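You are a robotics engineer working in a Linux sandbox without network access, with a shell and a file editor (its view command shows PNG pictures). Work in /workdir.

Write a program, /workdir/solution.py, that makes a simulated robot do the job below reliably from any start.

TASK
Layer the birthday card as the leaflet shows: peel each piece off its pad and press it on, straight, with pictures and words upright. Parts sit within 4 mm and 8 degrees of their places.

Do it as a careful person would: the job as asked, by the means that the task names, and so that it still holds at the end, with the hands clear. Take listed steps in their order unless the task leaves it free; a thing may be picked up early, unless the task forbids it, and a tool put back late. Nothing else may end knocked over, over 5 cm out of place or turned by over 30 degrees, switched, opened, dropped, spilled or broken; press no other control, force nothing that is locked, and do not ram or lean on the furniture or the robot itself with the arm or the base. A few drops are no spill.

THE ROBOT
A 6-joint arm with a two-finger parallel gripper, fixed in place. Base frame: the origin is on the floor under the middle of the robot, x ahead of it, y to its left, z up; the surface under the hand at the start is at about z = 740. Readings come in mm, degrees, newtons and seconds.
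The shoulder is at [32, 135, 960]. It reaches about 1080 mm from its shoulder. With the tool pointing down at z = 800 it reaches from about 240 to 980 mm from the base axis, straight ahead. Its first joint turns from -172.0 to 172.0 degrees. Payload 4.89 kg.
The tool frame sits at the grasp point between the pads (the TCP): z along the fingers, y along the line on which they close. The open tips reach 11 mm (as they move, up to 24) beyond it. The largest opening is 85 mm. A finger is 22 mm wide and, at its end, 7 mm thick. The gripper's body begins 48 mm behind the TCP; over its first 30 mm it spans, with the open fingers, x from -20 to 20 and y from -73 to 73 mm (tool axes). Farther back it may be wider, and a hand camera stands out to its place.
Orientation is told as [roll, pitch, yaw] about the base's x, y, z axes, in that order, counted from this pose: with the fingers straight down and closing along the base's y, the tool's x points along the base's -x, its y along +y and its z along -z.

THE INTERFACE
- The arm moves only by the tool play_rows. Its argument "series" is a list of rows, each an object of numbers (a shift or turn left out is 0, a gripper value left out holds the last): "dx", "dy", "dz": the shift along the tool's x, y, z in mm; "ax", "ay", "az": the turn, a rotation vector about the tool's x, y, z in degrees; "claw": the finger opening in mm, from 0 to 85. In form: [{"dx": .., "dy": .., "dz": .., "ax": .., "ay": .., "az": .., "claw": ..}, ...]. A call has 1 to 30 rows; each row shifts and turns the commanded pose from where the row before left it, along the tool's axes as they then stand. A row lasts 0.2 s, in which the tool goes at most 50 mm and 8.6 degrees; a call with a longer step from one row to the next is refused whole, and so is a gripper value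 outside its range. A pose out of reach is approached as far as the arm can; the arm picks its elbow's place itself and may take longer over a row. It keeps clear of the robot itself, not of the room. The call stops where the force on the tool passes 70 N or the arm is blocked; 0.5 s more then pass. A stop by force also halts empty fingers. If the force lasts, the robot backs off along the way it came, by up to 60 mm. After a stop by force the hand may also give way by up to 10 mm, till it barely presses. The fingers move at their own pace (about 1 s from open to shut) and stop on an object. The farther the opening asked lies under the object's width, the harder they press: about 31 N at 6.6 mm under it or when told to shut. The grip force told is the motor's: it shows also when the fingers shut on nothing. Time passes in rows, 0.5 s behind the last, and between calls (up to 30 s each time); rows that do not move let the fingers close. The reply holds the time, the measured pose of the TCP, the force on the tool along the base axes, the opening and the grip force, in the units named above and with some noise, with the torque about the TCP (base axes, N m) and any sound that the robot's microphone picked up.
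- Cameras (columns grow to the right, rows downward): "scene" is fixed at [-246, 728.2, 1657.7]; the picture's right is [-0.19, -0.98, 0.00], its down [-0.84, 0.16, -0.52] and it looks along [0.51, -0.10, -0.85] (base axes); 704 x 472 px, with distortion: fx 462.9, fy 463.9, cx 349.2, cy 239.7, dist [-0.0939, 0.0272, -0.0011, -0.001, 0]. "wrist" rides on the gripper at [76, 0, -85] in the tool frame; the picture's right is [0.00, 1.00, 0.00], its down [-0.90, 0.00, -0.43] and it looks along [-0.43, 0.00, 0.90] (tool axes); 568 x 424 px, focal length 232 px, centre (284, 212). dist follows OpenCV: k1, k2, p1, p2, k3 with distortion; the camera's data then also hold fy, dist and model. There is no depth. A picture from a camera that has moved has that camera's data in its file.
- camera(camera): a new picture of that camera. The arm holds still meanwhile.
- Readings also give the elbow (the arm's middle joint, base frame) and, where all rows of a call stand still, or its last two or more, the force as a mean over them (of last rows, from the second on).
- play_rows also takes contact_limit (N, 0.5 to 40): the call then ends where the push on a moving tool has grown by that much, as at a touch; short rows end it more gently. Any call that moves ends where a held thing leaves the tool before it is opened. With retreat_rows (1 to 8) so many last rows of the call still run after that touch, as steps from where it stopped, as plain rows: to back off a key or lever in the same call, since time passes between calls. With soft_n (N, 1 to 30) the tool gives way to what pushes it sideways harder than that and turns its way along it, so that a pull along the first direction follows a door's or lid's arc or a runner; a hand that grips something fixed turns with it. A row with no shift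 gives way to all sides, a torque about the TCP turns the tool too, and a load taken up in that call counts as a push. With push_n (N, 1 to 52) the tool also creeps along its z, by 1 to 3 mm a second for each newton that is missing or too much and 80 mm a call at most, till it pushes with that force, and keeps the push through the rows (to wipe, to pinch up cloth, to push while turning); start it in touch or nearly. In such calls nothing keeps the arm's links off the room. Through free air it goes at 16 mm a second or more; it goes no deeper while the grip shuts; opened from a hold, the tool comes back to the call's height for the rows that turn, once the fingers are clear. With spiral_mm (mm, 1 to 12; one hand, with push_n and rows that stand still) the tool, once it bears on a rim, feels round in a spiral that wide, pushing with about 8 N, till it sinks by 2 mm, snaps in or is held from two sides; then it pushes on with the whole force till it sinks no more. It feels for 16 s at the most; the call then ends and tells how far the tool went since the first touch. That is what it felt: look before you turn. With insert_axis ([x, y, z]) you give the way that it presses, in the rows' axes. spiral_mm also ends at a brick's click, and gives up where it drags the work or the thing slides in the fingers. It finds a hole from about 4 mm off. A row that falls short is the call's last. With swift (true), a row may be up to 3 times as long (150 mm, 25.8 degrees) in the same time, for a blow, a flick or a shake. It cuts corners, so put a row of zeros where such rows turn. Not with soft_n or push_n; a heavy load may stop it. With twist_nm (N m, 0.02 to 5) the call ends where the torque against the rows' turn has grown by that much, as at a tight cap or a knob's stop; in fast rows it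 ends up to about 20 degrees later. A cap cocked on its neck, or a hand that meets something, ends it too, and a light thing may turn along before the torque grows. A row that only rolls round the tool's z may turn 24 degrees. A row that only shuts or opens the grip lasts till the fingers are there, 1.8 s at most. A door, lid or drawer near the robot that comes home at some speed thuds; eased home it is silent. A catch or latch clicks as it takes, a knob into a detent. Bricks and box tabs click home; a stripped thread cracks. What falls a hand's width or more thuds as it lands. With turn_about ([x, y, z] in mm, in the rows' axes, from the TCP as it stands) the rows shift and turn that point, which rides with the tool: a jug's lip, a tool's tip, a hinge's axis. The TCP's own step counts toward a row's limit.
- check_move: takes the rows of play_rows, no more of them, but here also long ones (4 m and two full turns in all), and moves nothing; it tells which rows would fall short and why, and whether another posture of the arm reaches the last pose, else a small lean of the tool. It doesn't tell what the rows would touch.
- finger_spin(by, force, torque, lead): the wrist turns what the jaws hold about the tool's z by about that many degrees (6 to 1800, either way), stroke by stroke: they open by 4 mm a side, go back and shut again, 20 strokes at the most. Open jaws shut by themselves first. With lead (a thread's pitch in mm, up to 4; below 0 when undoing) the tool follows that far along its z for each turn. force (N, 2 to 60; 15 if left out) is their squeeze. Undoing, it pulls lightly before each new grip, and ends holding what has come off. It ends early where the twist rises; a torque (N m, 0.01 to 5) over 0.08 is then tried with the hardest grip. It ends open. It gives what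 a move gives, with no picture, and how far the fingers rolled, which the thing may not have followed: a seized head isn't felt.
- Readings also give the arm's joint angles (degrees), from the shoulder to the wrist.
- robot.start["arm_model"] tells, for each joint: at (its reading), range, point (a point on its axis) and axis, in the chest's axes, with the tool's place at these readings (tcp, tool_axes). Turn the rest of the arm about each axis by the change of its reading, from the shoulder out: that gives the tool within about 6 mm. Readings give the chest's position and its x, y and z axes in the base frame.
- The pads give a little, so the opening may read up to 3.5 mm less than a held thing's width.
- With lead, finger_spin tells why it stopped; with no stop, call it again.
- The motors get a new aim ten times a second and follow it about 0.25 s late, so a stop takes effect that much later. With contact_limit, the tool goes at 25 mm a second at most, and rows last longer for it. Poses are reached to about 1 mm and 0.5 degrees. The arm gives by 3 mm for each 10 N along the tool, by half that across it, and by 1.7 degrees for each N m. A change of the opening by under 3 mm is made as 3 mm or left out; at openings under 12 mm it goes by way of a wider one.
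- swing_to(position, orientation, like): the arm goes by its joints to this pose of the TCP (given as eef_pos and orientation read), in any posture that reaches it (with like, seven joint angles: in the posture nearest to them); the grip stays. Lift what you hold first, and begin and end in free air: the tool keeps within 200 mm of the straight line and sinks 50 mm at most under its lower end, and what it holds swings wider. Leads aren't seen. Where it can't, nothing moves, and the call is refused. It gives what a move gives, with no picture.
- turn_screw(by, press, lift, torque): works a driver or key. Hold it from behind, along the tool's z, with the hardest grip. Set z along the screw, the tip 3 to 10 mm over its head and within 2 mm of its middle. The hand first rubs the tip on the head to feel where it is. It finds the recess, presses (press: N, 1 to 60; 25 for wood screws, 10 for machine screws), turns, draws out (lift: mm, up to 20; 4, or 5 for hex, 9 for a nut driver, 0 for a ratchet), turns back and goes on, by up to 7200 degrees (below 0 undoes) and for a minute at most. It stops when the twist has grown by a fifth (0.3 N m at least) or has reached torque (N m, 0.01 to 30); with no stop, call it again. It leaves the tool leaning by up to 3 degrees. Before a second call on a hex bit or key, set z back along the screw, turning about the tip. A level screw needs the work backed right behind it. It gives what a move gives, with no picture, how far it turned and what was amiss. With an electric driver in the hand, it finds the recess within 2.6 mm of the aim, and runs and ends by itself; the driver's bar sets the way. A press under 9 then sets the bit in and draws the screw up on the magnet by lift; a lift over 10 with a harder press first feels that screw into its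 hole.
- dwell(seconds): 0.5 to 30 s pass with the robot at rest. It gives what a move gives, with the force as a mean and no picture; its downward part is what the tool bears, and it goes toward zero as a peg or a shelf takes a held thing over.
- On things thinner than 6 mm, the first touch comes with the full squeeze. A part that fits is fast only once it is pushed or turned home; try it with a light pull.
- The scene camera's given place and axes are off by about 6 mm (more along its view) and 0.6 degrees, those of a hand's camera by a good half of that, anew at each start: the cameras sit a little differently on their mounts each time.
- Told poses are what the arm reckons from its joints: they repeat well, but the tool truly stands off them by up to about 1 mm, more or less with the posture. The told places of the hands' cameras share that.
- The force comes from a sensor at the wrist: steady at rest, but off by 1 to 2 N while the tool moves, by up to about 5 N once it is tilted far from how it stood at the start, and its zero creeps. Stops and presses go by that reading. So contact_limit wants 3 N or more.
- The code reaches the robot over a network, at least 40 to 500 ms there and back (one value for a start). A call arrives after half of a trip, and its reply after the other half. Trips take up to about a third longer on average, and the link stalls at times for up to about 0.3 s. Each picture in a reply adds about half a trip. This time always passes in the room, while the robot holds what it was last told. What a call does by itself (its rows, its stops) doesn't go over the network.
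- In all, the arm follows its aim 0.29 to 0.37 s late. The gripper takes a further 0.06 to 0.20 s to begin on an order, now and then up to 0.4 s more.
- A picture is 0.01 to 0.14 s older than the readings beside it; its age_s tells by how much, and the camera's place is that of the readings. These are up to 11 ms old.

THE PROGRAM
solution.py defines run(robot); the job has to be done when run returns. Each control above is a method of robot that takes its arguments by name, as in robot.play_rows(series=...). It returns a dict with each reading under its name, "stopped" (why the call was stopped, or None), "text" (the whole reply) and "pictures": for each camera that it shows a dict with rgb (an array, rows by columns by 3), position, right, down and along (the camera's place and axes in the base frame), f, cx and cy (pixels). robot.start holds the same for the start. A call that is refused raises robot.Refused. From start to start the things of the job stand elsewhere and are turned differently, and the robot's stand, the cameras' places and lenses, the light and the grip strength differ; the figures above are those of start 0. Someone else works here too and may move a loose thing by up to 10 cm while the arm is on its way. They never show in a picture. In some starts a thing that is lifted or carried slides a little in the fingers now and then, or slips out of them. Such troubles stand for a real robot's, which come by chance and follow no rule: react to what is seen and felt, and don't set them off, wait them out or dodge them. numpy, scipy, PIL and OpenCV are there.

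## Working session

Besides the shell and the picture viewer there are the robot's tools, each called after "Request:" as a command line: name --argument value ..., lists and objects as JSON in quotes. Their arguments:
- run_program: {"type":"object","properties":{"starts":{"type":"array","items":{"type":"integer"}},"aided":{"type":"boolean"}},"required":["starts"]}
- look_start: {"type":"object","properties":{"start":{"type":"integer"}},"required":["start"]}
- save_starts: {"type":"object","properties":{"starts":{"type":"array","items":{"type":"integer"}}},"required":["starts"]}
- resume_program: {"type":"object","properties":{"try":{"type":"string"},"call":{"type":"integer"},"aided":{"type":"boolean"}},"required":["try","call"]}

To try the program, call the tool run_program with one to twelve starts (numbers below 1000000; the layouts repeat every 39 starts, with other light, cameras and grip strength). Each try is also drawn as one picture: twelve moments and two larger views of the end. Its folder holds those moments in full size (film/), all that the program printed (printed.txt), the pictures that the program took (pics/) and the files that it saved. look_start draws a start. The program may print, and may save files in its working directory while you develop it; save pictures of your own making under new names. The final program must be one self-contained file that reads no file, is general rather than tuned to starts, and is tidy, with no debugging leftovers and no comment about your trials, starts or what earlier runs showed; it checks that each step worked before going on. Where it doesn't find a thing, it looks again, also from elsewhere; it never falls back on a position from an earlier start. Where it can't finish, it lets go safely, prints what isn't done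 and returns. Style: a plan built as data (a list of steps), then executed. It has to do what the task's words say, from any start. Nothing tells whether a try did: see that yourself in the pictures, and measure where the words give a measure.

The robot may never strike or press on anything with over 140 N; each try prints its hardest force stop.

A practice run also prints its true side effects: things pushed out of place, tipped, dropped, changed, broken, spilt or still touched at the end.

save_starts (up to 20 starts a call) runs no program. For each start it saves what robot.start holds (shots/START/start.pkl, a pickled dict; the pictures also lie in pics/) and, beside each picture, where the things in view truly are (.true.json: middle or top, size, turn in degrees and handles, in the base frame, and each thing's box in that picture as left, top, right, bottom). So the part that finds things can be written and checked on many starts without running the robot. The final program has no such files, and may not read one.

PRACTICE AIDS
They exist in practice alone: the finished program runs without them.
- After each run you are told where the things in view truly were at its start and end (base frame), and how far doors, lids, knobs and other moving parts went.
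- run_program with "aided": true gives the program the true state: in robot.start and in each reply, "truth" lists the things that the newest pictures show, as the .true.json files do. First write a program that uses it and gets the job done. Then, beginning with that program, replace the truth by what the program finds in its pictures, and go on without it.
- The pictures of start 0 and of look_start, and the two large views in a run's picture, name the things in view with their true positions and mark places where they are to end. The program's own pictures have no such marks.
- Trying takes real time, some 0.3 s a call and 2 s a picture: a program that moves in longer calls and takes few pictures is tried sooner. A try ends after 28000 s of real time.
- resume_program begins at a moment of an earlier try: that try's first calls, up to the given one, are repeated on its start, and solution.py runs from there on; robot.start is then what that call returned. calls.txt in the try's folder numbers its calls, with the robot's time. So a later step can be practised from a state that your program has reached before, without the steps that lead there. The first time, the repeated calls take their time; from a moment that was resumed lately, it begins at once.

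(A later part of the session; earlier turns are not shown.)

```bash
cd /workdir && ls && wc -l src/*.py && cat src/make.sh && cat src/10_head.py src/20_kit.py src/30_geom.py
```

```text
exp
pics
runs
shots
solution.py
src
start0
tmp
   14 src/10_head.py
  101 src/20_kit.py
   74 src/30_geom.py
  254 src/40_see.py
  148 src/50_arm.py
  685 src/60_job.py
   66 src/70_plan.py
   36 src/90_dev.py
   26 src/91_test.py
   30 src/92_inject.py
 1434 total
#!/bin/bash
# make.sh dev -> solution.py with DEV lines and hooks; make.sh final -> clean solution.py; always tmp/sol.py (dev)
cd /workdir
cat src/[1-8]*.py > tmp/sol.py
if [ "$1" = dev ]; then cat src/[1-9]*.py > solution.py; fi
if [ "$1" = final ]; then cat src/[1-8]*.py | grep -v '# DEV$' > solution.py; fi
"""Layers the birthday card: peels each piece off its pad, lays it in its place and presses it on."""
from collections import Counter
from collections.abc import Callable
from copy import copy
from dataclasses import dataclass, replace
from enum import IntEnum
from functools import cached_property
from itertools import product

import cv2
import numpy as np
from scipy.optimize import least_squares, linprog
from scipy.spatial.transform import Rotation
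DEBUG = {'log': lambda *a: None, 'seen': lambda *a: None, 'step': lambda *a: None}  # DEV

# The kit. Lengths are in mm; x runs to the card's right and y to its top.

TABLE_Z = 740.0
CARD_SIZE, PLATE_SIZE, BOARD_SIZE = (178.0, 127.0), (226.0, 175.0), (784.0, 314.0)
BOARD_MIDDLE = (0.0, 55.0)
STOP_SPANS = ((200.0, 60.0), (60.0, 149.0))
# Levels, counted from the card's face.
PAD_TOP, PLATE_TOP, BOARD_TOP, TABLE_TOP = 3.0, -2.0, -6.0, -21.0
PAD_SHARE = 0.6
# A leaning hand has room to pick up near the first of these places and to let go at the second.
TURNING_SPOT, BARE_SPOT = (175.0, 0.0), (340.0, 35.0)

WHITE, BLACK, TABLE_GREY, BOARD_GREEN = (200, 198, 195), (32, 32, 32), (175, 175, 175), (72, 90, 84)


def box(width, height, x=0.0, y=0.0):
    return np.array([(1, 1), (-1, 1), (-1, -1), (1, -1)]) * [width / 2, height / 2] + [x, y]


def disc(radius, x=0.0, y=0.0):
    angles = np.radians(np.arange(0, 360, 15))
    return radius * np.c_[np.cos(angles), np.sin(angles)] + [x, y]


def mirrored(right_half):
    return np.r_[right_half, np.multiply(right_half, [-1, 1])[::-1]]


@dataclass(frozen=True)
class Grip:
    """Fingers closing along a piece's y, turned by turn; shift moves them along their width."""
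    turn: float
    width: float
    shift: float = 0.0


@dataclass(frozen=True, eq=False)
class Kind:
    """How a piece looks from above and how it is handled.

    The outline lies face above the underside. The fingertips go depth below the underside.
    The first of the grips is preferred. back is the same piece lying face down.
    """
    name: str
    outline: np.ndarray
    colour: tuple
    grips: tuple
    marks: tuple = ()
    symmetry: float = 360.0
    height: float = 4.0
    face: float = 4.0
    depth: float = 2.5
    back: "Kind" = None

    @property
    def size(self):
        return np.ptp(self.outline, axis=0)

    @property
    def radius(self):
        return np.linalg.norm(self.outline, axis=1).max()

    def cover(self):
        """Points all over the piece."""
        return np.concatenate([share * rim(self.outline, 80)[0] for share in np.linspace(0, 0.96, 9)])


WINGS = mirrored([(0.5, -6), (2.5, -10.5), (5, -12.7), (8.3, -13), (11.8, -11), (13, -6.4), (12, -1),
                  (15, 4), (16.2, 9.3), (15.3, 12.2), (12.3, 13), (6.8, 10.8), (0.5, 4)])
MUG_OUTLINE = np.array([(-10.6, -18.7), (-2.5, -19.6), (7, -18.5), (10, -13), (17.5, -8), (20.2, -2),
                        (18.7, 4.4), (13.7, 6.6), (10.6, 12), (9.4, 18.5), (-3, 19.6), (-14.4, 17.2),
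                        (-20.2, 13.5), (-17.5, 7), (-19, 2), (-14.4, -3.8)])
CUP = np.array([(-12.7, -1), (-10, -17.7), (5.6, -17.5), (6.5, 0.6)])

MAT = Kind("floral mat", box(50, 56), (191, 187, 185), (Grip(0, 56), Grip(90, 50)), symmetry=180)
TILE = Kind("dandelion tile", box(42, 48), (130, 153, 129), (Grip(0, 48), Grip(90, 42)),
            marks=((disc(9, 6.5, 12.5), (137, 139, 102)), (disc(7, -10, 3.7), (137, 139, 102))))
PURPLE = Kind("purple butterfly", WINGS, (131, 109, 144), (Grip(0, 26), Grip(90, 32, 3)))
YELLOW = Kind("yellow butterfly", WINGS, (180, 162, 68), (Grip(0, 26), Grip(90, 32, 3)))
MUG = Kind("mug", MUG_OUTLINE, (187, 189, 186), (Grip(0, 39), Grip(90, 39)),
           marks=((CUP, (33, 30, 24)), (box(18, 8, 0, 5), (190, 165, 158))), depth=4.6)
FOIL = Kind("foil strip", box(116, 26), (134, 121, 83), (Grip(0, 26),), symmetry=180)
WORDS = Kind("sentiment strip", box(108, 19), (37, 37, 36), (Grip(0, 19),),
             marks=((box(84, 7, 0, 3.8), (76, 72, 56)),))
LOOPS = mirrored([(3.5, -4.3), (16, -7.7), (19.3, -6.5), (19.3, 6.5), (16, 7.7), (3.5, 4.3)])
BOW_BACK = Kind("bow", LOOPS, (55, 109, 105), (Grip(90, 39, 2.5), Grip(0, 13)),
                symmetry=180, height=7.5, face=6.0, depth=1.0)
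BOW = replace(BOW_BACK, face=4.5, back=BOW_BACK)
ROSE_BACK = Kind("rose", disc(9.2), (88, 114, 78), tuple(Grip(turn, 19.5) for turn in (0, 90, 45, 135)),
                 symmetry=0, height=9.0, face=9.0, depth=1.0)
ROSE = replace(ROSE_BACK, outline=disc(9.5), colour=(145, 72, 67), face=4.0, back=ROSE_BACK)

# The leaflet's steps: the piece, the middle of its place on the card and the level it lies on.
LEAFLET = [
    (MAT, 56, 12, 0), (MAT, 0, 12, 0), (MAT, -56, 12, 0),
    (TILE, 56, 12, 4), (TILE, 0, 12, 4), (TILE, -56, 12, 4),
    (PURPLE, -56, 6, 8), (MUG, 0, 12, 8), (YELLOW, 56, 6, 8),
    (FOIL, 0, -41, 0), (WORDS, 0, -41, 4),
    (BOW, 0, 52, 0), (ROSE, -73, -41, 0), (ROSE, 73, -41, 0),
]


# Geometry.

UP = np.array([0.0, 0.0, 1.0])


class Trouble(Exception):
    """A step that cannot be carried out."""


def turn(axis, degrees):
    return Rotation.from_rotvec(np.radians(degrees) * np.asarray(axis, float)).as_matrix()


def wrap(angle, period=360.0):
    return (angle + period / 2) % period - period / 2


def spatial(points):
    """Gives flat points a height of zero."""
    points = np.asarray(points, float)
    return points if points.shape[-1] == 3 else np.concatenate([points, 0 * points[..., :1]], -1)


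@dataclass(frozen=True)
class Pose:
    """The middle of a thing's face, its turn about the vertical, then its tilt as a rotation vector."""
    at: np.ndarray
    yaw: float = 0.0
    tilt: tuple = (0.0, 0.0, 0.0)

    @cached_property
    def axes(self):
        return turn(self.tilt, 1.0) @ turn(UP, self.yaw)

    @property
    def slope(self):
        return np.linalg.norm(self.tilt)

    def world(self, points):
        return self.at + spatial(points) @ self.axes.T

    def local(self, points):
        return (np.asarray(points) - self.at) @ self.axes


def rim(outline, count):
    """Evenly spaced points on a counter-clockwise outline, and their outward normals."""
    corners = np.asarray(outline, float)
    sides = np.roll(corners, -1, 0) - corners
    lengths = np.linalg.norm(sides, axis=1)
    ends = np.cumsum(lengths)
    way = (np.arange(count) + 0.5) * ends[-1] / count
    side = np.searchsorted(ends, way)
    along = sides[side] / lengths[side, None]
    points = corners[side] + along * (way - ends[side] + lengths[side])[:, None]
    return points, along[:, ::-1] * [1, -1]


def lattice(half_x, half_y, step):
    """Rows by columns of flat points about the origin."""
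    xs, ys = (np.arange(-(half // step), half // step + 1) * step for half in (half_x, half_y))
    return np.stack(np.meshgrid(xs, ys), -1)


def within(points, size):
    """Which points lie over a rectangle of this size about the origin."""
    return (np.abs(points[..., :2]) <= np.divide(size, 2)).all(-1)


def distance(a, b):
    """How far two points lie apart as seen from above."""
    return float(np.linalg.norm(np.subtract(a[:2], b[:2])))
```

```bash
cd /workdir && cat src/50_arm.py src/70_plan.py
```

```text
# The arm.

FINGERS_DOWN = np.diag([-1.0, 1.0, -1.0])
CAMERA_IN_TOOL = np.array([76.0, 0.0, -86.0])
FINGER_WIDTH, FINGER_THICKNESS, SQUEEZE = 22.0, 7.0, 3.0
SURE_REACH = 800.0
TOUCH_FORCE, PRESS_FORCE, FIRM_GRIP, STRIP_FORCE = 5.0, 7.0, 12.0, 30.0
GIVE_PER_NEWTON = 0.42


def tip_reach(opening):
    """How far the fingertips stand beyond the TCP; they swing on links as they open."""
    return np.sqrt(57.15 ** 2 - (opening / 2 - 6) ** 2) - 33.5


class Arm:
    """Moves the tool in base coordinates; at and axes follow the pose that is commanded."""

    def __init__(self, robot):
        self.robot, self.reading, self.holding = robot, robot.start, False
        self.at, self.axes = self.measured()

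    def measured(self):
        spin = Rotation.from_euler("xyz", self.reading["orientation"], degrees=True)
        return np.array(self.reading["eef_pos"], float), spin.as_matrix() @ FINGERS_DOWN

    def rows(self, at, axes, step, twist):
        spin = Rotation.from_matrix(self.axes.T @ axes).as_rotvec(degrees=True)
        count = int(max(np.linalg.norm(at - self.at) / step, np.linalg.norm(spin) / twist)) + 1
        shifts = [(at - self.at) @ self.axes @ turn(spin, i / count) for i in range(count)]
        return [dict(zip(("dx", "dy", "dz", "ax", "ay", "az"), (np.r_[shift, spin] / count).tolist()))
                for shift in shifts]

    def reaches(self, at, axes):
        """Whether the arm reaches a pose with a little to spare."""
        if np.hypot(*at[:2]) < SURE_REACH:
            return True
        rows = self.rows(at * [1.012, 1.012, 1.0], axes, 2000.0, 360.0)
        return "would fall short" not in self.robot.check_move(series=rows)

    def move(self, at, axes=None, step=40.0, claw=None, rest=0, limit=None):
        """Goes straight to a pose. Returns whether a touch of limit newtons ended the way early."""
        at, axes = np.array(at, float), self.axes if axes is None else axes
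        options = {} if limit is None else {"contact_limit": limit}
        for _ in range(3):
            rows = self.rows(at, axes, step, 8.0) + [{"dz": 0.0}] * rest
            if claw is not None:
                rows = [{**row, "claw": float(claw)} for row in rows]
            for first in range(0, len(rows), 30):
                self.reading = self.robot.play_rows(series=rows[first:first + 30], **options)
                if self.reading["stopped"]:
                    break
            why, (real_at, real_axes) = self.reading["stopped"], self.measured()
            if why: DEBUG['log']('stop', why[:60], real_at)  # DEV
            if not why:
                self.at, self.axes = at, axes
                if abs(self.push()) < 2.5:
                    lag = Rotation.from_matrix(axes.T @ real_axes).as_rotvec(degrees=True)
                    self.at, self.axes = (at + real_at) / 2, axes @ turn(lag, 0.3)
                return False
            if limit is not None and "left the tool" not in why:
                way = at - self.at
                self.at = self.at + way * (way @ (real_at - self.at)) / max(way @ way, 1e-6)
                return True
            self.at, self.axes = real_at, real_axes
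            if "left the tool" not in why:
                break
            if self.holding:
                self.holding = False
                raise Trouble("it slipped out of the fingers")
        raise Trouble(f"the arm was stopped: {why}")

    def lift(self, by, **options):
        return self.move(self.at + by * UP, **options)

    def settle(self, at):
        """Makes up for what the tool still lacks of a place in free air."""
        for _ in range(3):
            lack = at - self.measured()[0]
            if not 0.5 < np.linalg.norm(lack) < 4.0:
                return
            aim = self.at + lack
            self.move(aim, rest=1)
            self.at = aim

    def feel(self, level):
        """Sinks to a touch that is due at this height of the TCP. Returns how far above it that was."""
        before = np.inf
        for _ in range(5):
            touched = self.move([*self.at[:2], level - 7.0], step=1.0, limit=TOUCH_FORCE)
            height = self.measured()[0][2]
            if not touched or height < level + 1.0 or before - height < 0.5:
                break
            before = height
        return height - level

    def push(self):
        return self.reading.get("mean force", self.reading["contact_force"])[2]

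    def press(self, at):
        """Comes down on what should be felt at this place and pushes on it. Returns where it was felt."""
        self.move(at + 5 * UP, step=4.0, rest=3)
        idle = self.push()
        self.settle(np.r_[at[:2], self.measured()[0][2]])
        early = self.feel(at[2])
        if not -2.6 < early < 3.3:
            raise Trouble("it doesn't lie at the height of its layer")
        lack = PRESS_FORCE
        for _ in range(4):
            self.lift(-lack * GIVE_PER_NEWTON, step=1.0, rest=5)
            lack = PRESS_FORCE - (self.push() - idle)
            if lack < 2.0:
                DEBUG['log']('press', early, self.push() - idle, self.reading['opening'])  # DEV
                return at + early * UP
        raise Trouble("it gave way under the press")

    def drag(self, shift):
        """Moves sideways with a light push on what the fingertip touches."""
        rows = self.rows(self.at + shift, self.axes, max(1.2, np.linalg.norm(shift) / 25), 8.0)
        self.reading = self.robot.play_rows(series=[{"dz": 0.0}] * 3 + rows, push_n=TOUCH_FORCE)
        self.at, self.axes = self.measured()

    def rub(self, touch):
        """Brings back what clings to a fingertip, and rubs it off where it was pressed."""
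        self.move(touch + 3 * UP, step=3.0)
        for side, height in ((0, -2), (2.5, -2), (-2.5, -2), (0.5, -2), (0, 4)):
            self.move(touch + side * self.axes[:, 0] + height * UP, step=1.0)

    def claw(self, *openings):
        for _ in range(2):
            self.reading = self.robot.play_rows(series=[{"claw": float(gap)} for gap in openings])
            if not self.reading["stopped"]:
                return
            self.at, self.axes = self.measured()

    def shut_on(self, width):
        """Grips something of this width firmly."""
        self.claw(width + 3, width - SQUEEZE)
        if not self.grips(FIRM_GRIP):
            self.claw(width - 2 * SQUEEZE)
        DEBUG['log']('grip', self.reading['opening'], self.reading['grasp_force'])  # DEV
        if not self.grips() or abs(self.reading["opening"] - width) > 5:
            raise Trouble("the fingers didn't close on it")

    def grips(self, force=4.0):
        return self.reading["grasp_force"] > force and self.reading["opening"] > 3.0


# The plan.

TRIES = 6


@dataclass(frozen=True)
class Step:
    """An action of the job; one on a part is left out if the part is already at the stage it serves."""
    action: Callable
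    part: Part = None
    serves: Stage = Stage.DONE


def make_plan(job):
    def laying(part):
        actions = (Job.locate, Job.draw_clear, Job.turn_up, Job.unstick,
                   Job.peel, Job.carry, Job.lower, Job.release)
        return [Step(action, part, Stage.LAID) for action in actions]

    def fixing(part):
        return [Step(action, part) for action in (Job.inspect, Job.press, Job.confirm)]

    plan = [Step(Job.find_card), Step(Job.calibrate), Step(Job.survey)]
    for part in job.parts:
        plan += laying(part) + fixing(part)
    for part in filter(job.topmost, job.parts):
        plan += fixing(part)
    return plan


def execute(job, plan):
    """Takes the steps in order. After one that fails, goes back to the first part that is loose."""
    index, failures = 0, Counter()
    while index < len(plan):
        step, part = plan[index], plan[index].part
        index += 1
        if part and part.stage >= step.serves:
            continue
        try:
            DEBUG['step'](job, step)  # DEV
            step.action(job, *([part] if part else []))
        except (Trouble, job.robot.Refused) as trouble:
            print(f"{step.action.__name__} failed on {part or 'the kit'}: {trouble}")
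            DEBUG['log']('fail', trouble)  # DEV
            if part:
                part.stage = Stage.LOOSE
            failures[part] += 1
            if failures[part] == TRIES:
                return
            job.let_go()
            loose = part and next(other for other in job.parts if other.stage == Stage.LOOSE)
            index = [other.part for other in plan].index(loose)


def run(robot):
    job = Job(robot)
    DEBUG['job'] = job  # DEV
    try:
        execute(job, make_plan(job))
        job.withdraw()
    except (Trouble, robot.Refused) as trouble:
        print(f"The hand could not get clear: {trouble}")
    left = [str(part) for part in job.parts if part.stage < Stage.DONE]
    print("Not done: " + "; ".join(left) if left else "The card is finished.")
```

```bash
cd /workdir && cat src/60_job.py | head -420
```

```text
# The job.

FOUND, CONFIRMED = 0.5, 0.42
CARRY_HEIGHT = 24.0
LEANS = (0, 8, -8, 16, -16, 24, -24, 32, -32)
RELEASE_GAP, PRESS_OPENING, PRESS_OFFSET = 5.0, 30.0, 4.0
LAID_WITHIN, KEPT_WITHIN = (2.5, 5.0), (3.3, 6.5)


class Stage(IntEnum):
    LOOSE = 0
    LAID = 1
    DONE = 2


@dataclass(eq=False)
class Part:
    """One piece: its place on the card, where and which way up it is now, and where its pad stands."""
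    front: Kind
    place: np.ndarray
    pose: Pose = None
    face_down: bool = False
    strayed: bool = False
    pad: Pose = None
    failed_holds: tuple = ()
    stage: Stage = Stage.LOOSE

    @property
    def kind(self):
        return self.front.back if self.face_down else self.front

    @property
    def sides(self):
        """The sides to look for: both, if it may have turned over and their colours tell."""
        front, back = self.front, self.front.back
        return [front, back] if self.pad and back and back.colour != front.colour else [self.kind]

    def __str__(self):
        return f"the {self.kind.name} for ({self.place[0]:.0f}, {self.place[1]:.0f})"


@dataclass(frozen=True)
class Hold:
    """The tool's pose in a piece's own frame, the piece's width there and the opening to get at it.

    spare is how much higher the fingertips could be and still grip.
    """
    at: np.ndarray
    axes: np.ndarray
    width: float
    opening: float
    spare: float

    def tool(self, at, axes):
        return at + axes @ self.at, axes @ self.axes

    def tips(self, at, axes, opening):
        """Points that the fingertips, and the shoulders behind them, sweep as they close on the piece."""
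        reach = tip_reach(self.width)
        profile = [(y, reach) for y in np.linspace(self.width / 2 + 1, opening / 2 + FINGER_THICKNESS, 5)]
        profile.append((opening / 2 + FINGER_THICKNESS + 5, reach - 5))
        points = [(x, side * y, z) for side in (-1, 1) for y, z in profile
                  for x in np.linspace(-0.5, 0.5, 5) * FINGER_WIDTH]
        tool_at, tool_axes = self.tool(at, axes)
        return tool_at + np.array(points) @ tool_axes.T


def holds(kind, leans):
    """Ways to hold a kind of piece, the plainest first. Leaning the tool extends the arm's reach."""
    slides = (0, 0.15, -0.15, 0.3, -0.3, 0.42, -0.42, 0.52, -0.52) if len(kind.outline) == 4 else (0,)
    spare = kind.depth + (kind.height - 3) / 3
    for lean, slide, room, grip, flip in product(leans, slides, (12.0, 6.0), kind.grips, (0, 180)):
        ahead = turn(UP, grip.turn)[:, 0]
        axes = turn(UP, grip.turn + flip) @ turn([0, 1, 0], lean) @ FINGERS_DOWN
        slant = FINGER_WIDTH * np.sin(np.radians(abs(lean)))
        tips = ahead * (grip.shift + slide * abs(ahead[:2] @ kind.size))
        tips = tips - (kind.face + kind.depth - 0.4 * slant) * UP
        yield Hold(tips - axes[:, 2] * tip_reach(grip.width), axes, grip.width, grip.width + room,
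                   spare - 0.15 * slant)


class Job:
    """What is known about the kit, and the steps that a plan is made of."""

    def __init__(self, robot):
        self.robot, self.arm = robot, Arm(robot)
        self.parts = [Part(kind, np.array([x, y, level + kind.face])) for kind, x, y, level in LEAFLET]
        self.mount = np.zeros(6)
        self.card = self.hold = None

    # What lies where.

    def place(self, part):
        return Pose(self.card.world(part.place), self.card.yaw)

    def twins(self, part):
        return [other.pose.at for other in self.parts
                if other is not part and other.front is part.front and other.pose]

    def ground(self, points, part):
        """The height of whatever lies under these points, leaving out one part."""
        local = self.card.local(points)
        level = np.where(within(local - spatial(BOARD_MIDDLE), BOARD_SIZE), BOARD_TOP, TABLE_TOP)
        level[within(local, PLATE_SIZE)] = PLATE_TOP
        for size in (CARD_SIZE, *STOP_SPANS):
            level[within(local, size)] = 0.0
        level += self.card.at[2]
        for other in self.parts:
            kind, blocks = other.kind, []
            if other.pad:
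                blocks.append((other.pad, PAD_SHARE * kind.size, self.card.at[2] + PAD_TOP))
            if other.pose and other is not part:
                blocks.append((other.pose, kind.size, other.pose.at[2] - kind.face + kind.height))
            for pose, size, top in blocks:
                level = np.maximum(level, top * within(pose.local(points), size))
        return level

    def resting(self, part, side, pose):
        """The pose of a part, this side up, that has sunk from a pose as low as its ground lets it."""
        points = side.cover()
        ground = self.ground(Pose(pose.at, pose.yaw).world(points), part)
        *rise, level = linprog(UP, -(spatial(points) + UP), -ground, bounds=(None, None)).x
        slope = np.hypot(*rise) + 1e-9
        tilt = np.array([rise[1], -rise[0], 0.0]) / slope * np.degrees(np.arcsin(min(slope, 0.6)))
        return Pose(np.r_[pose.at[:2], level + side.face], pose.yaw, tuple(tilt))

    def on_card(self, part):
        return within(self.card.local(part.pose.world(part.kind.cover())), CARD_SIZE).any()

    def topmost(self, part):
        """Whether no other part goes on top of this one."""
        return not any(other.place[2] > part.place[2] and distance(other.place, part.place) < 10
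                       for other in self.parts)

    def fits(self, part, pose, tolerance):
        place = self.place(part)
        return distance(pose.at, place.at) <= tolerance[0] and abs(wrap(pose.yaw - place.yaw)) <= tolerance[1]

    # Moving and looking.

    def wrist_turn(self, axes):
        """How far a tool's axes are turned from the middle of the wrist's range over this board."""
        ahead = -axes[:, 0] @ self.card.axes
        return abs(np.degrees(np.arctan2(ahead[0], ahead[1])))

    def travel(self, at, axes, **options):
        """Goes to a pose above the kit; a long turn passes through the middle of the wrist's range."""
        if self.card and axes[:, 0] @ self.arm.axes[:, 0] < -0.5:
            self.arm.move((at + self.arm.at) / 2, turn(UP, self.card.yaw + 90) @ FINGERS_DOWN, **options)
        self.arm.move(at, axes, rest=1, **options)

    def above(self, at, axes, opening):
        """The point over this one at which the fingertips clear the kit."""
        return np.r_[at[:2], self.card.at[2] + CARRY_HEIGHT + tip_reach(opening) + 40 * abs(axes[2, 1])]

    def rise(self):
        """Goes straight up until the fingertips clear the kit."""
        clear = self.above(self.arm.at, self.arm.axes, self.arm.reading["opening"])
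        if clear[2] > self.arm.at[2] + 1.0:
            self.arm.move(clear, step=5.0, rest=1)

    def view(self, camera="wrist"):
        view = View(self.robot.camera(camera=camera)["pictures"][camera], camera == "wrist")
        if camera == "wrist":
            view.mount = self.mount
        if self.card:
            view.balance(self.card)
        return view

    def look(self, point, yaw, height, claw=None):
        """A wrist picture of a point from this far above it; the tool leans if it is out of reach."""
        sideways = np.cross(point, UP) / np.hypot(*point[:2])
        for lean in (0, 10, 20, 30, 40):
            axes = turn(sideways, lean) @ turn(UP, yaw) @ FINGERS_DOWN
            at = point - axes @ (CAMERA_IN_TOOL + [-0.17 * height, 0, height])
            if self.arm.reaches(at, axes):
                self.travel(at, axes, claw=claw)
                return self.view()
        raise Trouble("the camera can't be brought over it")

    def between_fingers(self, view, part, near, shade):
        """Matches a part that shows between the fingers, which shade it."""
        view = copy(view)
        view.last_row, view.gain = view.tones.shape[0] - 2, view.gain * shade
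        return spot(view, part.kind, near, (20, 20), 25)

    def in_hand(self):
        """Where the held piece is, going by the hold."""
        at, axes = self.arm.measured()
        axes = axes @ self.hold.axes.T
        return Pose(at - axes @ self.hold.at, np.degrees(np.arctan2(axes[1, 0], axes[0, 0])))

    def follow_card(self, view):
        """Updates the card's pose within its play. Returns whether it was there."""
        card = fit_card([view], self.card)
        DEBUG['log']('card', DEBUG['card'], card and self.card.local(card.at))  # DEV
        self.card = card or self.card
        return card is not None

    def card_guesses(self):
        """Where the card may be: where it was, then what the cameras show from about the start."""
        yield self.card
        yield find_board(self.view("scene"))
        start = np.r_[self.robot.start["eef_pos"][:2], TABLE_Z + 360]
        for bearing in (0, 25, 50):
            spin = turn(UP, bearing * np.sign(start[0] - start[1]))
            self.travel(spin @ start, spin @ FINGERS_DOWN)
            yield find_board(self.view("scene"))
            yield find_board(self.view())

    def sightings(self, part, views):
        """The best match of a part in each view, the likeliest first."""
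        found = []
        for view, side in product(views, part.sides):
            level = self.card.at[2] + PAD_TOP + part.front.face
            middle = view.points(np.array([[view.picture["cx"], 0.6 * FINGER_ROW]]), level)[0]
            height = view.camera()[0][2] - level
            found.append(spot(view, side, Pose(middle, self.card.yaw),
                              (0.8 * height, 0.48 * height), taken=self.twins(part)))
        DEBUG['log']('sight', part.kind.name, [(s, self.card.local(p.at)[:2], wrap(p.yaw - self.card.yaw)) for s, p in found])  # DEV
        return [pose for score, pose in sorted(found, key=lambda item: -item[0]) if score > 0.3]

    def board_views(self, stations, height):
        return [self.look(self.card.world(np.add(BOARD_MIDDLE, station)), self.card.yaw + 90, height, 85)
                for station in stations]

    def guesses(self, part):
        """Where a part may be: where it was last, then what ever wider searches turn up."""
        if part.pose:
            yield part.pose
        self.find_card()
        if part.pose:
            yield part.pose
        yield from self.sightings(part, self.board_views([(-230, -10), (0, -10), (230, -10)], 300))
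        stations = [(x, y) for y in (-120, 70) for x in (-300, -100, 100, 300)]
        yield from self.sightings(part, self.board_views(stations, 240))[:4]

    # The steps.

    def find_card(self):
        """Finds the board and its card. If they have been moved, all that lies on them went along."""
        for guess in filter(None, self.card_guesses()):
            view = self.look(guess.world([0, 35]), guess.yaw + 90, 380)
            rough = find_board(view)
            if rough and self.card:
                rough = Pose(np.r_[rough.at[:2], self.card.at[2]], rough.yaw)
            card = rough and fit_card([view], rough, (24, 12, 6), (30, 30, 10))
            if card:
                break
        else:
            raise Trouble("the card is nowhere to be seen")
        old, self.card = self.card, card
        if old and (distance(old.at, card.at) > 3 or abs(wrap(card.yaw - old.yaw)) > 2):
            for part in self.parts:
                part.pose, part.pad = (
                    pose and Pose(card.world(old.local(pose.at)), pose.yaw + card.yaw - old.yaw)
                    for pose in (part.pose, part.pad))

    def calibrate(self):
        """Finds how the wrist camera sits, from views of the card and a touch on it."""
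        views = [self.look(self.card.world(aim), self.card.yaw + yaw, height) for aim, yaw, height in
                 (((0, 0), 180, 230), ((70, 0), 90, 180), ((-70, 0), 90, 180), ((0, 0), 0, 230))]
        mount_doubts = (10, 10, 20, 1, 1, 0.5)
        card = fit_card(views, self.card, (24, 12, 5, 2), (30, 30, 10, 0.02, *mount_doubts))
        if not card:
            raise Trouble("the views of the card don't agree")
        touch = card.at + tip_reach(30) * UP
        self.travel(touch + 25 * UP, card.axes @ FINGERS_DOWN, claw=30)
        self.arm.move(touch + 15 * UP, step=6.0)
        felt = Pose(card.at + self.arm.feel(touch[2]) * UP, card.yaw)
        self.rise()
        DEBUG['log']('level', card.at, felt.at[2], views[0].mount)  # DEV
        card = fit_card(views, felt, (8, 3, 1.5), (5, 5, 3, 0.02, *mount_doubts))
        if not card:
            raise Trouble("the card's height as felt doesn't agree with its views")
        self.card, self.mount = card, views[0].mount

    def survey(self):
        """Finds the pieces on their pads; of like pieces, the nearest to the card goes first."""
        views = self.board_views([(230, -10), (0, -10), (-230, -10)], 300)
        for kind in dict.fromkeys(part.kind for part in self.parts):
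            parts = [part for part in self.parts if part.kind is kind]
            for part in parts:
                part.pose = next(iter(self.sightings(part, views)), None)
            poses = sorted((part.pose for part in parts),
                           key=lambda pose: distance(pose.at, self.card.at) if pose else np.inf)
            for part, pose in zip(parts, poses):
                part.pose = part.pad = pose

    def locate(self, part):
        """Finds a part in a picture taken from straight above it."""
        first = part.kind.grips[0].turn
        for guess in self.guesses(part):
            for yaw in (first, 90 - first):
                guess = self.resting(part, part.kind, guess)
                aim = np.clip(self.card.local(guess.at), (-350, -130, 0), (350, 170, 20))
                view = self.look(self.card.world(aim), self.card.yaw + yaw, 170, 70)
                found = {side: self.make_out(view, part, side, guess) for side in part.sides}
                side = max(found, key=lambda side: found[side][0])
                score, pose = found[side]
                DEBUG['seen']('locate' + '_back' * (side is not part.front), self, part, score, pose)  # DEV
                if score < CONFIRMED:
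                    break
                if score > FOUND and distance(pose.at, guess.at) < 15:
                    part.face_down = side is not part.front
                    return self.note(part, pose)
                guess = pose
        raise Trouble("it is nowhere to be seen")

    def make_out(self, view, part, side, guess):
        """Matches a part's side near a guess, and again at the height and tilt that it must have there."""
        taken = self.twins(part)
        score, pose = spot(view, side, Pose(guess.at, guess.yaw), (70, 70), taken=taken)
        for _ in range(3):
            rest = self.resting(part, side, pose)
            if np.allclose(rest.at, pose.at, atol=0.7) and np.allclose(rest.tilt, pose.tilt, atol=3):
                break
            at = view.points(view.pixels(pose.at[None]), rest.at[2])[0]
            score, pose = spot(view, side, replace(rest, at=at), (9, 9), taken=taken)
        return score, pose

    def note(self, part, pose):
        """Records where a part lies. Finished parts that it may have struck are to be pressed again."""
        if not part.pose or distance(pose.at, part.pose.at) > 3:
            part.failed_holds = ()
        part.pose = pose
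        if part.pad and distance(pose.at, part.pad.at) < 4 and abs(wrap(pose.yaw - part.pad.yaw)) < 6:
            part.pad = pose
        else:
            part.strayed = True
        if not self.on_card(part):
            return
        self.over_card(part)
        level = abs(pose.at[2] - self.place(part).at[2]) < 1 and not part.face_down
        if level and self.fits(part, pose, LAID_WITHIN):
            part.stage = Stage.LAID
        for other in filter(self.topmost, self.parts):
            reach = part.kind.radius + other.kind.radius + FINGER_WIDTH
            if other.stage == Stage.DONE and distance(other.pose.at, pose.at) < reach:
                other.stage = Stage.LAID

    def grasps(self, part, pose, leans=(0,)):
        """The holds on a part at this pose, each raised until the fingers clear the ground."""
        failed = part.failed_holds if pose is part.pose else ()
        for hold in holds(part.kind, leans):
            axes = pose.axes @ hold.axes
            if max(self.wrist_turn(axes), self.wrist_turn(self.card.axes @ hold.axes)) < 115:
                tips = hold.tips(pose.at, pose.axes, hold.opening)
                lack = max(0.0, (self.ground(tips, part) - tips[:, 2]).max())
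                doubt = min(1.3, pose.slope / 8) + 2 * sum(abs(axes[:, 1] @ way) > 0.9 for way in failed)
                yield replace(hold, at=hold.at + lack * UP, spare=hold.spare - lack - doubt)

    def choose_hold(self, part):
        """The plainest hold in reach that is deep enough, else the deepest."""
        pose, refused = part.pose, []
        enough = min(1.0, 0.2 + pose.slope / 8)
        for hold in sorted(self.grasps(part, pose, LEANS), key=lambda hold: -min(hold.spare, enough)):
            at, axes = hold.tool(pose.at, pose.axes)
            if hold.spare < -1.5 - 2 * len(part.failed_holds):
                break
            if not any(np.allclose(axes, other) for other in refused):
                if self.arm.reaches(self.above(at, axes, hold.width), axes):
                    DEBUG['log']('hold', (hold.spare, hold.at, hold.width, hold.opening), 'tilt', pose.slope)  # DEV
                    return hold
                refused.append(axes)
        raise Trouble("the fingers can't get at it")

    def handy(self, part, pose):
        return any(hold.spare >= 0 for hold in self.grasps(part, pose))

    def way_out(self, part):
        """The poses along the shortest straight slide after which a part is easy to grip, or None."""
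        paths, cover = [], spatial(part.kind.cover()) - part.kind.face * UP
        for angle in (0, 90, 180, 270, 45, 135, 225, 315):
            step, path, easy = 4 * turn(UP, self.card.yaw + angle)[:, 0], [part.pose], 0
            while easy < 2 and len(path) < min(map(len, paths), default=18):
                ahead = path[-1].world(cover) + step
                if (self.ground(ahead, part) - ahead[:, 2]).max() > 0.5:
                    break
                path.append(self.resting(part, part.kind, Pose(path[-1].at + step, part.pose.yaw)))
                easy = easy + 1 if path[-1].slope < 12 and self.handy(part, path[-1]) else 0
            if easy == 2:
                paths.append(path)
        return min(paths, key=len, default=None)

    def draw_clear(self, part):
        """Slides a part that lies awkwardly to open ground, under a fingertip."""
        for _ in range(3):
            path = not part.front.back and not self.handy(part, part.pose) and self.way_out(part)
            if not path:
                return
            at, axes = self.fingertip_on(part, path)
            self.travel(self.above(at, axes, PRESS_OPENING), axes, claw=PRESS_OPENING)
            self.arm.move(at + 10 * UP, step=4.0)
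            self.arm.feel(at[2])
            self.arm.drag((path[-1].at - path[0].at) * [1, 1, 0])
            DEBUG['log']('drag', self.card.local(path[0].at), path[0].slope, self.card.local(path[-1].at), self.card.local(self.arm.at), np.array(self.arm.reading['contact_force']) @ self.card.axes)  # DEV
            part.pose, part.failed_holds = path[-1], ()
            self.rise()
            self.locate(part)
            DEBUG['log']('dragged', self.card.local(part.pose.at))  # DEV

    def unstick(self, part):
        """Lifts a part off one that it lies flat on, and strips that off at a pad's edge if it came along."""
        points = part.pose.world(part.kind.cover()) - part.kind.face * UP
        other = min((other for other in self.parts if other.stage > Stage.LOOSE
                     and np.abs(points[:, 2] - other.pose.at[2]).max() < 1.5
                     and within(other.pose.local(points), other.kind.size).any()),
                    key=lambda other: distance(other.pose.at, part.pose.at), default=None)
        edge = self.parts[0].pad
        if not (other and edge and part.pad):
            return
        offset = part.pose.local(other.pose.at)[:2]
        beside = np.array([0, -(PAD_SHARE * MAT.size[1] + other.kind.size[1]) / 2])
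        self.peel(part)
        self.hover(part, Pose(edge.world(beside - offset - [0, 12]), edge.yaw))
        held = self.in_hand()
        lowest = min(held.at[2] - part.kind.face, self.hold.tips(held.at, held.axes, 0)[:, 2].min())
```

```bash
cd /workdir && sed -n 420,700p src/60_job.py
```

```text
        lowest = min(held.at[2] - part.kind.face, self.hold.tips(held.at, held.axes, 0)[:, 2].min())
        self.arm.lift(self.card.at[2] + PAD_TOP + 0.7 - lowest, step=4.0, rest=1)
        stopped = self.arm.move(self.arm.at + 28 * edge.axes[:, 1], step=2.0, limit=STRIP_FORCE)
        DEBUG['log']('strip', stopped, np.array(self.arm.reading['contact_force']) @ self.card.axes)  # DEV
        self.rise()
        self.hover(part, part.pad)
        self.let_go()
        guess = self.resting(other, other.kind, Pose(edge.world(beside - [0, 2]), edge.yaw))
        score, pose = self.make_out(self.look(guess.at, edge.yaw, 170, 70), other, other.kind, guess)
        DEBUG['seen']('stripped', self, other, score, pose)  # DEV
        if score > FOUND and distance(pose.at, guess.at) < 25:
            other.pose, other.stage = pose, Stage.LOOSE
        elif not self.in_place(other, KEPT_WITHIN):
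            other.stage = Stage.LOOSE
        if other.stage == Stage.LOOSE:
            raise Trouble(f"it pulled off {other}")
        self.locate(part)

    def peel(self, part):
        """Takes a part by its edges and lifts it off what it lies on."""
        arm = self.arm
        self.hold = hold = self.choose_hold(part)
        at, axes = hold.tool(part.pose.at, part.pose.axes)
        part.failed_holds += (axes[:, 1],)
        self.travel(self.above(at, axes, hold.width), axes, claw=hold.opening)
        arm.move(at + (part.kind.height + part.kind.depth + 3) * UP, step=8.0)
        if all(arm.move(at, step=2.5, limit=TOUCH_FORCE + 1) for _ in range(2)):
            if arm.measured()[0][2] > at[2] + part.kind.depth + 1.2:
                raise Trouble("a finger came down on something")
        else:
            arm.settle(at)
        arm.shut_on(hold.width)
        if self.on_card(part):
            self.work_loose(part)
        arm.holding = True
        self.rise()
        if not arm.grips():
            raise Trouble("it stayed behind")
        part.failed_holds = ()

    def work_loose(self, part):
        """Slides a gripped part to where there is most room, since its glue may have taken."""
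        arm, pose = self.arm, part.pose
        points = np.r_[pose.world(part.kind.cover()) - part.kind.face * UP,
                       self.hold.tips(pose.at, pose.axes, self.hold.width)]

        def overlap(way):
            return sum(np.maximum(self.ground(points + far * way, part) - points[:, 2] - 1, 0).sum()
                       for far in (4, 8, 12))

        way = min((turn(UP, self.card.yaw + angle)[:, 0] for angle in (90, 270, 0, 180)), key=overlap)
        arm.move(arm.at + 7 * way + 0.4 * UP, step=1.0)
        part.pose = replace(pose, at=pose.at + 7 * way)
        arm.lift(6, step=2.0, rest=1)
        card = fit_card([self.view()], self.card, (8.0, 1.5), (5.0, 5.0, 3.0, 20.0))
        DEBUG['log']('loose', way @ self.card.axes, card and self.card.local(card.at))  # DEV
        if card and card.at[2] > self.card.at[2] + 3:
            arm.lift(-6, step=2.0)
            raise Trouble("it sticks to the card")

    def hover(self, part, pose):
        """Brings the held part over a pose."""
        at, axes = self.hold.tool(pose.at, pose.axes)
        try:
            self.travel(self.above(at, axes, self.hold.width), axes, step=20.0)
        finally:
            part.pose = self.in_hand()
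        if not self.arm.grips():
            raise Trouble("it slipped out of the fingers")

    def turn_up(self, part):
        """Puts a part that lies face down on a free pad, and turns it over from there."""
        pads = [other.pad for other in self.parts if other is part or other.stage > Stage.LOOSE]
        for _ in range(6):
            if not part.face_down:
                return
            pad = min(filter(None, pads), key=lambda pad: distance(self.card.local(pad.at), TURNING_SPOT))
            if distance(part.pose.at, pad.at) < 4:
                self.tip_over(part)
            else:
                self.peel(part)
                self.hover(part, Pose(pad.at, self.card.yaw - part.kind.grips[0].turn))
                self.let_go()
            self.locate(part)
        raise Trouble("it keeps landing face down")

    def tip_over(self, part):
        """Grips a part leaning one way, and lets it go over bare board leaning far the other way."""
        arm, width = self.arm, part.kind.grips[0].width

        def leaning(middle, lean):
            """The tool's pose with this point just inside the fingertips' corner."""
            axes = turn(UP, self.card.yaw + 180) @ FINGERS_DOWN @ turn([0, 1, 0], lean)
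            return middle - axes @ [5 - FINGER_WIDTH / 2, 0, tip_reach(width) - 5], axes

        at, axes = leaning(np.r_[part.pose.at[:2], self.card.at[2] + PAD_TOP + 6.7], -42)
        self.travel(*leaning(part.pose.at + 80 * UP, 0), claw=width + 10)
        arm.move(at + 25 * UP, axes, rest=1)
        arm.move(at, step=3.0, limit=2 * TOUCH_FORCE)
        arm.settle(at)
        arm.shut_on(width)
        arm.holding = True
        arm.lift(50, step=8.0)
        at, axes = leaning(self.card.world([*BARE_SPOT, BOARD_TOP + 20]), 75)
        part.pose, part.face_down = Pose(self.card.world(BARE_SPOT), part.pose.yaw), False
        try:
            arm.move(at + 50 * UP, axes, rest=1)
            arm.move(at, step=3.0, limit=TOUCH_FORCE + 1)
            DEBUG['log']('tip', arm.measured()[0] - at)  # DEV
        finally:
            arm.holding = False
            arm.claw(width + 10)
            arm.lift(60, step=10.0)
            arm.move(*leaning(part.pose.at + 100 * UP, 0))

    def carry(self, part):
        """Brings the held part over its place, and looks whether it has slid in the fingers."""
        source = part.pose
        self.hover(part, self.place(part))
        view, meant = self.view(), part.pose
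        if not self.follow_card(view):
            self.hover(part, source)
            self.let_go()
            self.over_card(part)
            raise Trouble("the card wasn't where it had been")
        score, pose = self.between_fingers(view, part, meant, 0.68)
        DEBUG['seen']('hand', self, part, score, pose)  # DEV
        at, axes = self.arm.measured()
        ahead = np.cross(UP, axes[:, 1])
        slide, twist = (pose.at - meant.at) @ ahead, wrap(pose.yaw - meant.yaw)
        slide, twist = slide * (not -3 < slide < 4.5), twist * (abs(twist) > 3.5)
        if score > CONFIRMED and (slide or twist):
            DEBUG['log']('SLID', slide, twist)  # DEV
            pose = Pose(meant.at + slide * ahead, meant.yaw + twist)
            self.hold = replace(self.hold, at=pose.local(at), axes=pose.axes.T @ axes)

    def lower(self, part):
        """Sinks until the part or the fingertips touch down."""
        arm, hold, place = self.arm, self.hold, self.place(part)
        at, axes = hold.tool(place.at, place.axes)
        tips = hold.tips(place.at, place.axes, hold.width)
        at = at + max(0.0, (self.ground(tips, part) - tips[:, 2]).max()) * UP
        if distance(at, arm.at) > 3:
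            self.travel(self.above(at, axes, hold.width), axes)
        part.pose = place
        arm.move(at + 5 * UP, axes, step=5.0, rest=1)
        arm.settle(np.r_[at[:2], arm.measured()[0][2]])
        arm.feel(at[2])
        DEBUG['log']('lower', arm.measured()[0] - at)  # DEV
        if not arm.grips():
            raise Trouble("it slipped out of the fingers")

    def release(self, part):
        """Lets go, backs off and looks that the part lies in its place, not on a finger."""
        arm, hold, down = self.arm, self.hold, self.arm.measured()[0]
        arm.holding = False
        for _ in range(5):
            arm.claw(hold.width + RELEASE_GAP)
            self.rise()
            view = self.view()
            self.follow_card(view)
            score, pose = self.between_fingers(view, part, self.place(part), 0.85)
            DEBUG['seen']('laid', self, part, score, pose)  # DEV
            if score > CONFIRMED and self.fits(part, pose, LAID_WITHIN):
                part.pose = pose
                return
            held_score, held = self.between_fingers(view, part, self.in_hand(), 0.68)
            if held_score < max(score, 0.35) or distance(held.at, self.in_hand().at) > 7:
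                if self.in_place(part, LAID_WITHIN):
                    return
                raise Trouble("it doesn't lie in its place")
            DEBUG['log']('CLING', held_score)  # DEV
            arm.move(down + UP, step=4.0)
            arm.claw(hold.width - SQUEEZE)
        raise Trouble("it clings to a finger")

    def inspect(self, part):
        """Tells which way up a fallen part lies whose sides look alike: face down, its bulk is higher."""
        if not (part.strayed and part.front.back and len(part.sides) == 1):
            return
        foot = Pose(self.card.world(part.place[:2]), self.card.yaw)
        views = [self.look(foot.world([x, 0]), foot.yaw + 90, 170, 70) for x in (-90, 90)]
        card = fit_card(views, self.card, doubts=(5.0, 5.0, 3.0, 5.0)) or self.card
        height = bulk_level(views, part.kind, foot) - card.at[2]
        DEBUG['log']('bulk', height, card.at[2] - self.card.at[2]); DEBUG['seen']('insp', self, part, 0, foot)  # DEV
        part.face_down = height > 0.53 * part.kind.height
        if part.face_down:
            raise Trouble("it lies face down")

    def fingertip_on(self, part, path):
        """The tool's pose with one fingertip on a part, and room for the other all along a path."""
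        tops = np.array([pose.at for pose in path]) + (part.kind.height - part.kind.face) * UP

        def crowding(choice):
            axes, span = choice
            points = (tops[:, None] + span + spatial(lattice(12, 8, 4)).reshape(-1, 3) @ axes.T)
            return max(-3.0, (self.ground(points, part) - points[..., 2]).max())

        turns = [turn(UP, self.card.yaw + yaw) @ FINGERS_DOWN for yaw in (0, 90)]
        axes, span = min(((axes, side * (PRESS_OPENING + FINGER_THICKNESS) * axes[:, 1])
                          for axes in turns for side in (1, -1)), key=crowding)
        return tops[0] + span / 2 + tip_reach(PRESS_OPENING) * UP, axes

    def press(self, part):
        """Presses a part on with a fingertip, until it is seen to stay put as the finger leaves it."""
        for _ in range(6):
            at, axes = self.fingertip_on(part, [part.pose])
            at = at - PRESS_OFFSET * axes[:, 0]
            self.travel(self.above(at, axes, PRESS_OPENING), axes, claw=PRESS_OPENING)
            touch = self.arm.press(at)
            self.rise()
            view = self.view()
            self.follow_card(view)
            score, pose = self.between_fingers(view, part, part.pose, 0.9)
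            DEBUG['seen']('pressed', self, part, score, pose)  # DEV
            shift = distance(pose.at, part.pose.at) if score > CONFIRMED else np.inf
            if shift < 1.8 or view.washes_out(part.kind):
                return
            DEBUG['log']('MOVED', shift, score)  # DEV
            if shift < 5:
                part.pose = pose
            else:
                self.arm.rub(touch)
        raise Trouble("it doesn't stay down")

    def over_card(self, part):
        """A view of a part's place with an end of the card; the card is sought anew if it is gone."""
        x, y, level = part.place
        for height in (max(150, 3.3 * part.kind.radius), 230):
            aim = [x or min(0.0, 0.46 * height - 98), y, level]
            view = self.look(self.card.world(aim), self.card.yaw + part.kind.grips[0].turn, height, 70)
            if self.follow_card(view):
                return view
            self.find_card()
        raise Trouble("the card's edges don't show")

    def in_place(self, part, tolerance):
        """Looks from above whether a part lies in its place."""
        kind, view = part.kind, self.over_card(part)
        score, pose = spot(view, kind, self.place(part), (20, 20), taken=self.twins(part))
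        DEBUG['seen']('check', self, part, score, pose)  # DEV
        if score > CONFIRMED and self.fits(part, pose, tolerance):
            part.pose = pose
            return True
        return view.washes_out(kind)

    def confirm(self, part):
        """Marks a part as done if it still lies in its place after the press."""
        if not self.in_place(part, KEPT_WITHIN):
            raise Trouble("it doesn't lie in its place")
        part.stage = Stage.DONE

    def let_go(self):
        """Sets down what the fingers may hold and lifts them clear of the kit."""
        arm, raised = self.arm, self.arm.holding
        arm.holding = False
        if arm.grips():
            if raised:
                arm.feel(self.card.at[2] + TABLE_TOP + tip_reach(arm.reading["opening"]))
            arm.claw(min(85.0, arm.reading["opening"] + RELEASE_GAP + 2))
        if self.card:
            self.rise()

    def withdraw(self):
        self.let_go()
        self.arm.move([*self.arm.at[:2], max(self.arm.at[2], TABLE_Z + 200)])
```

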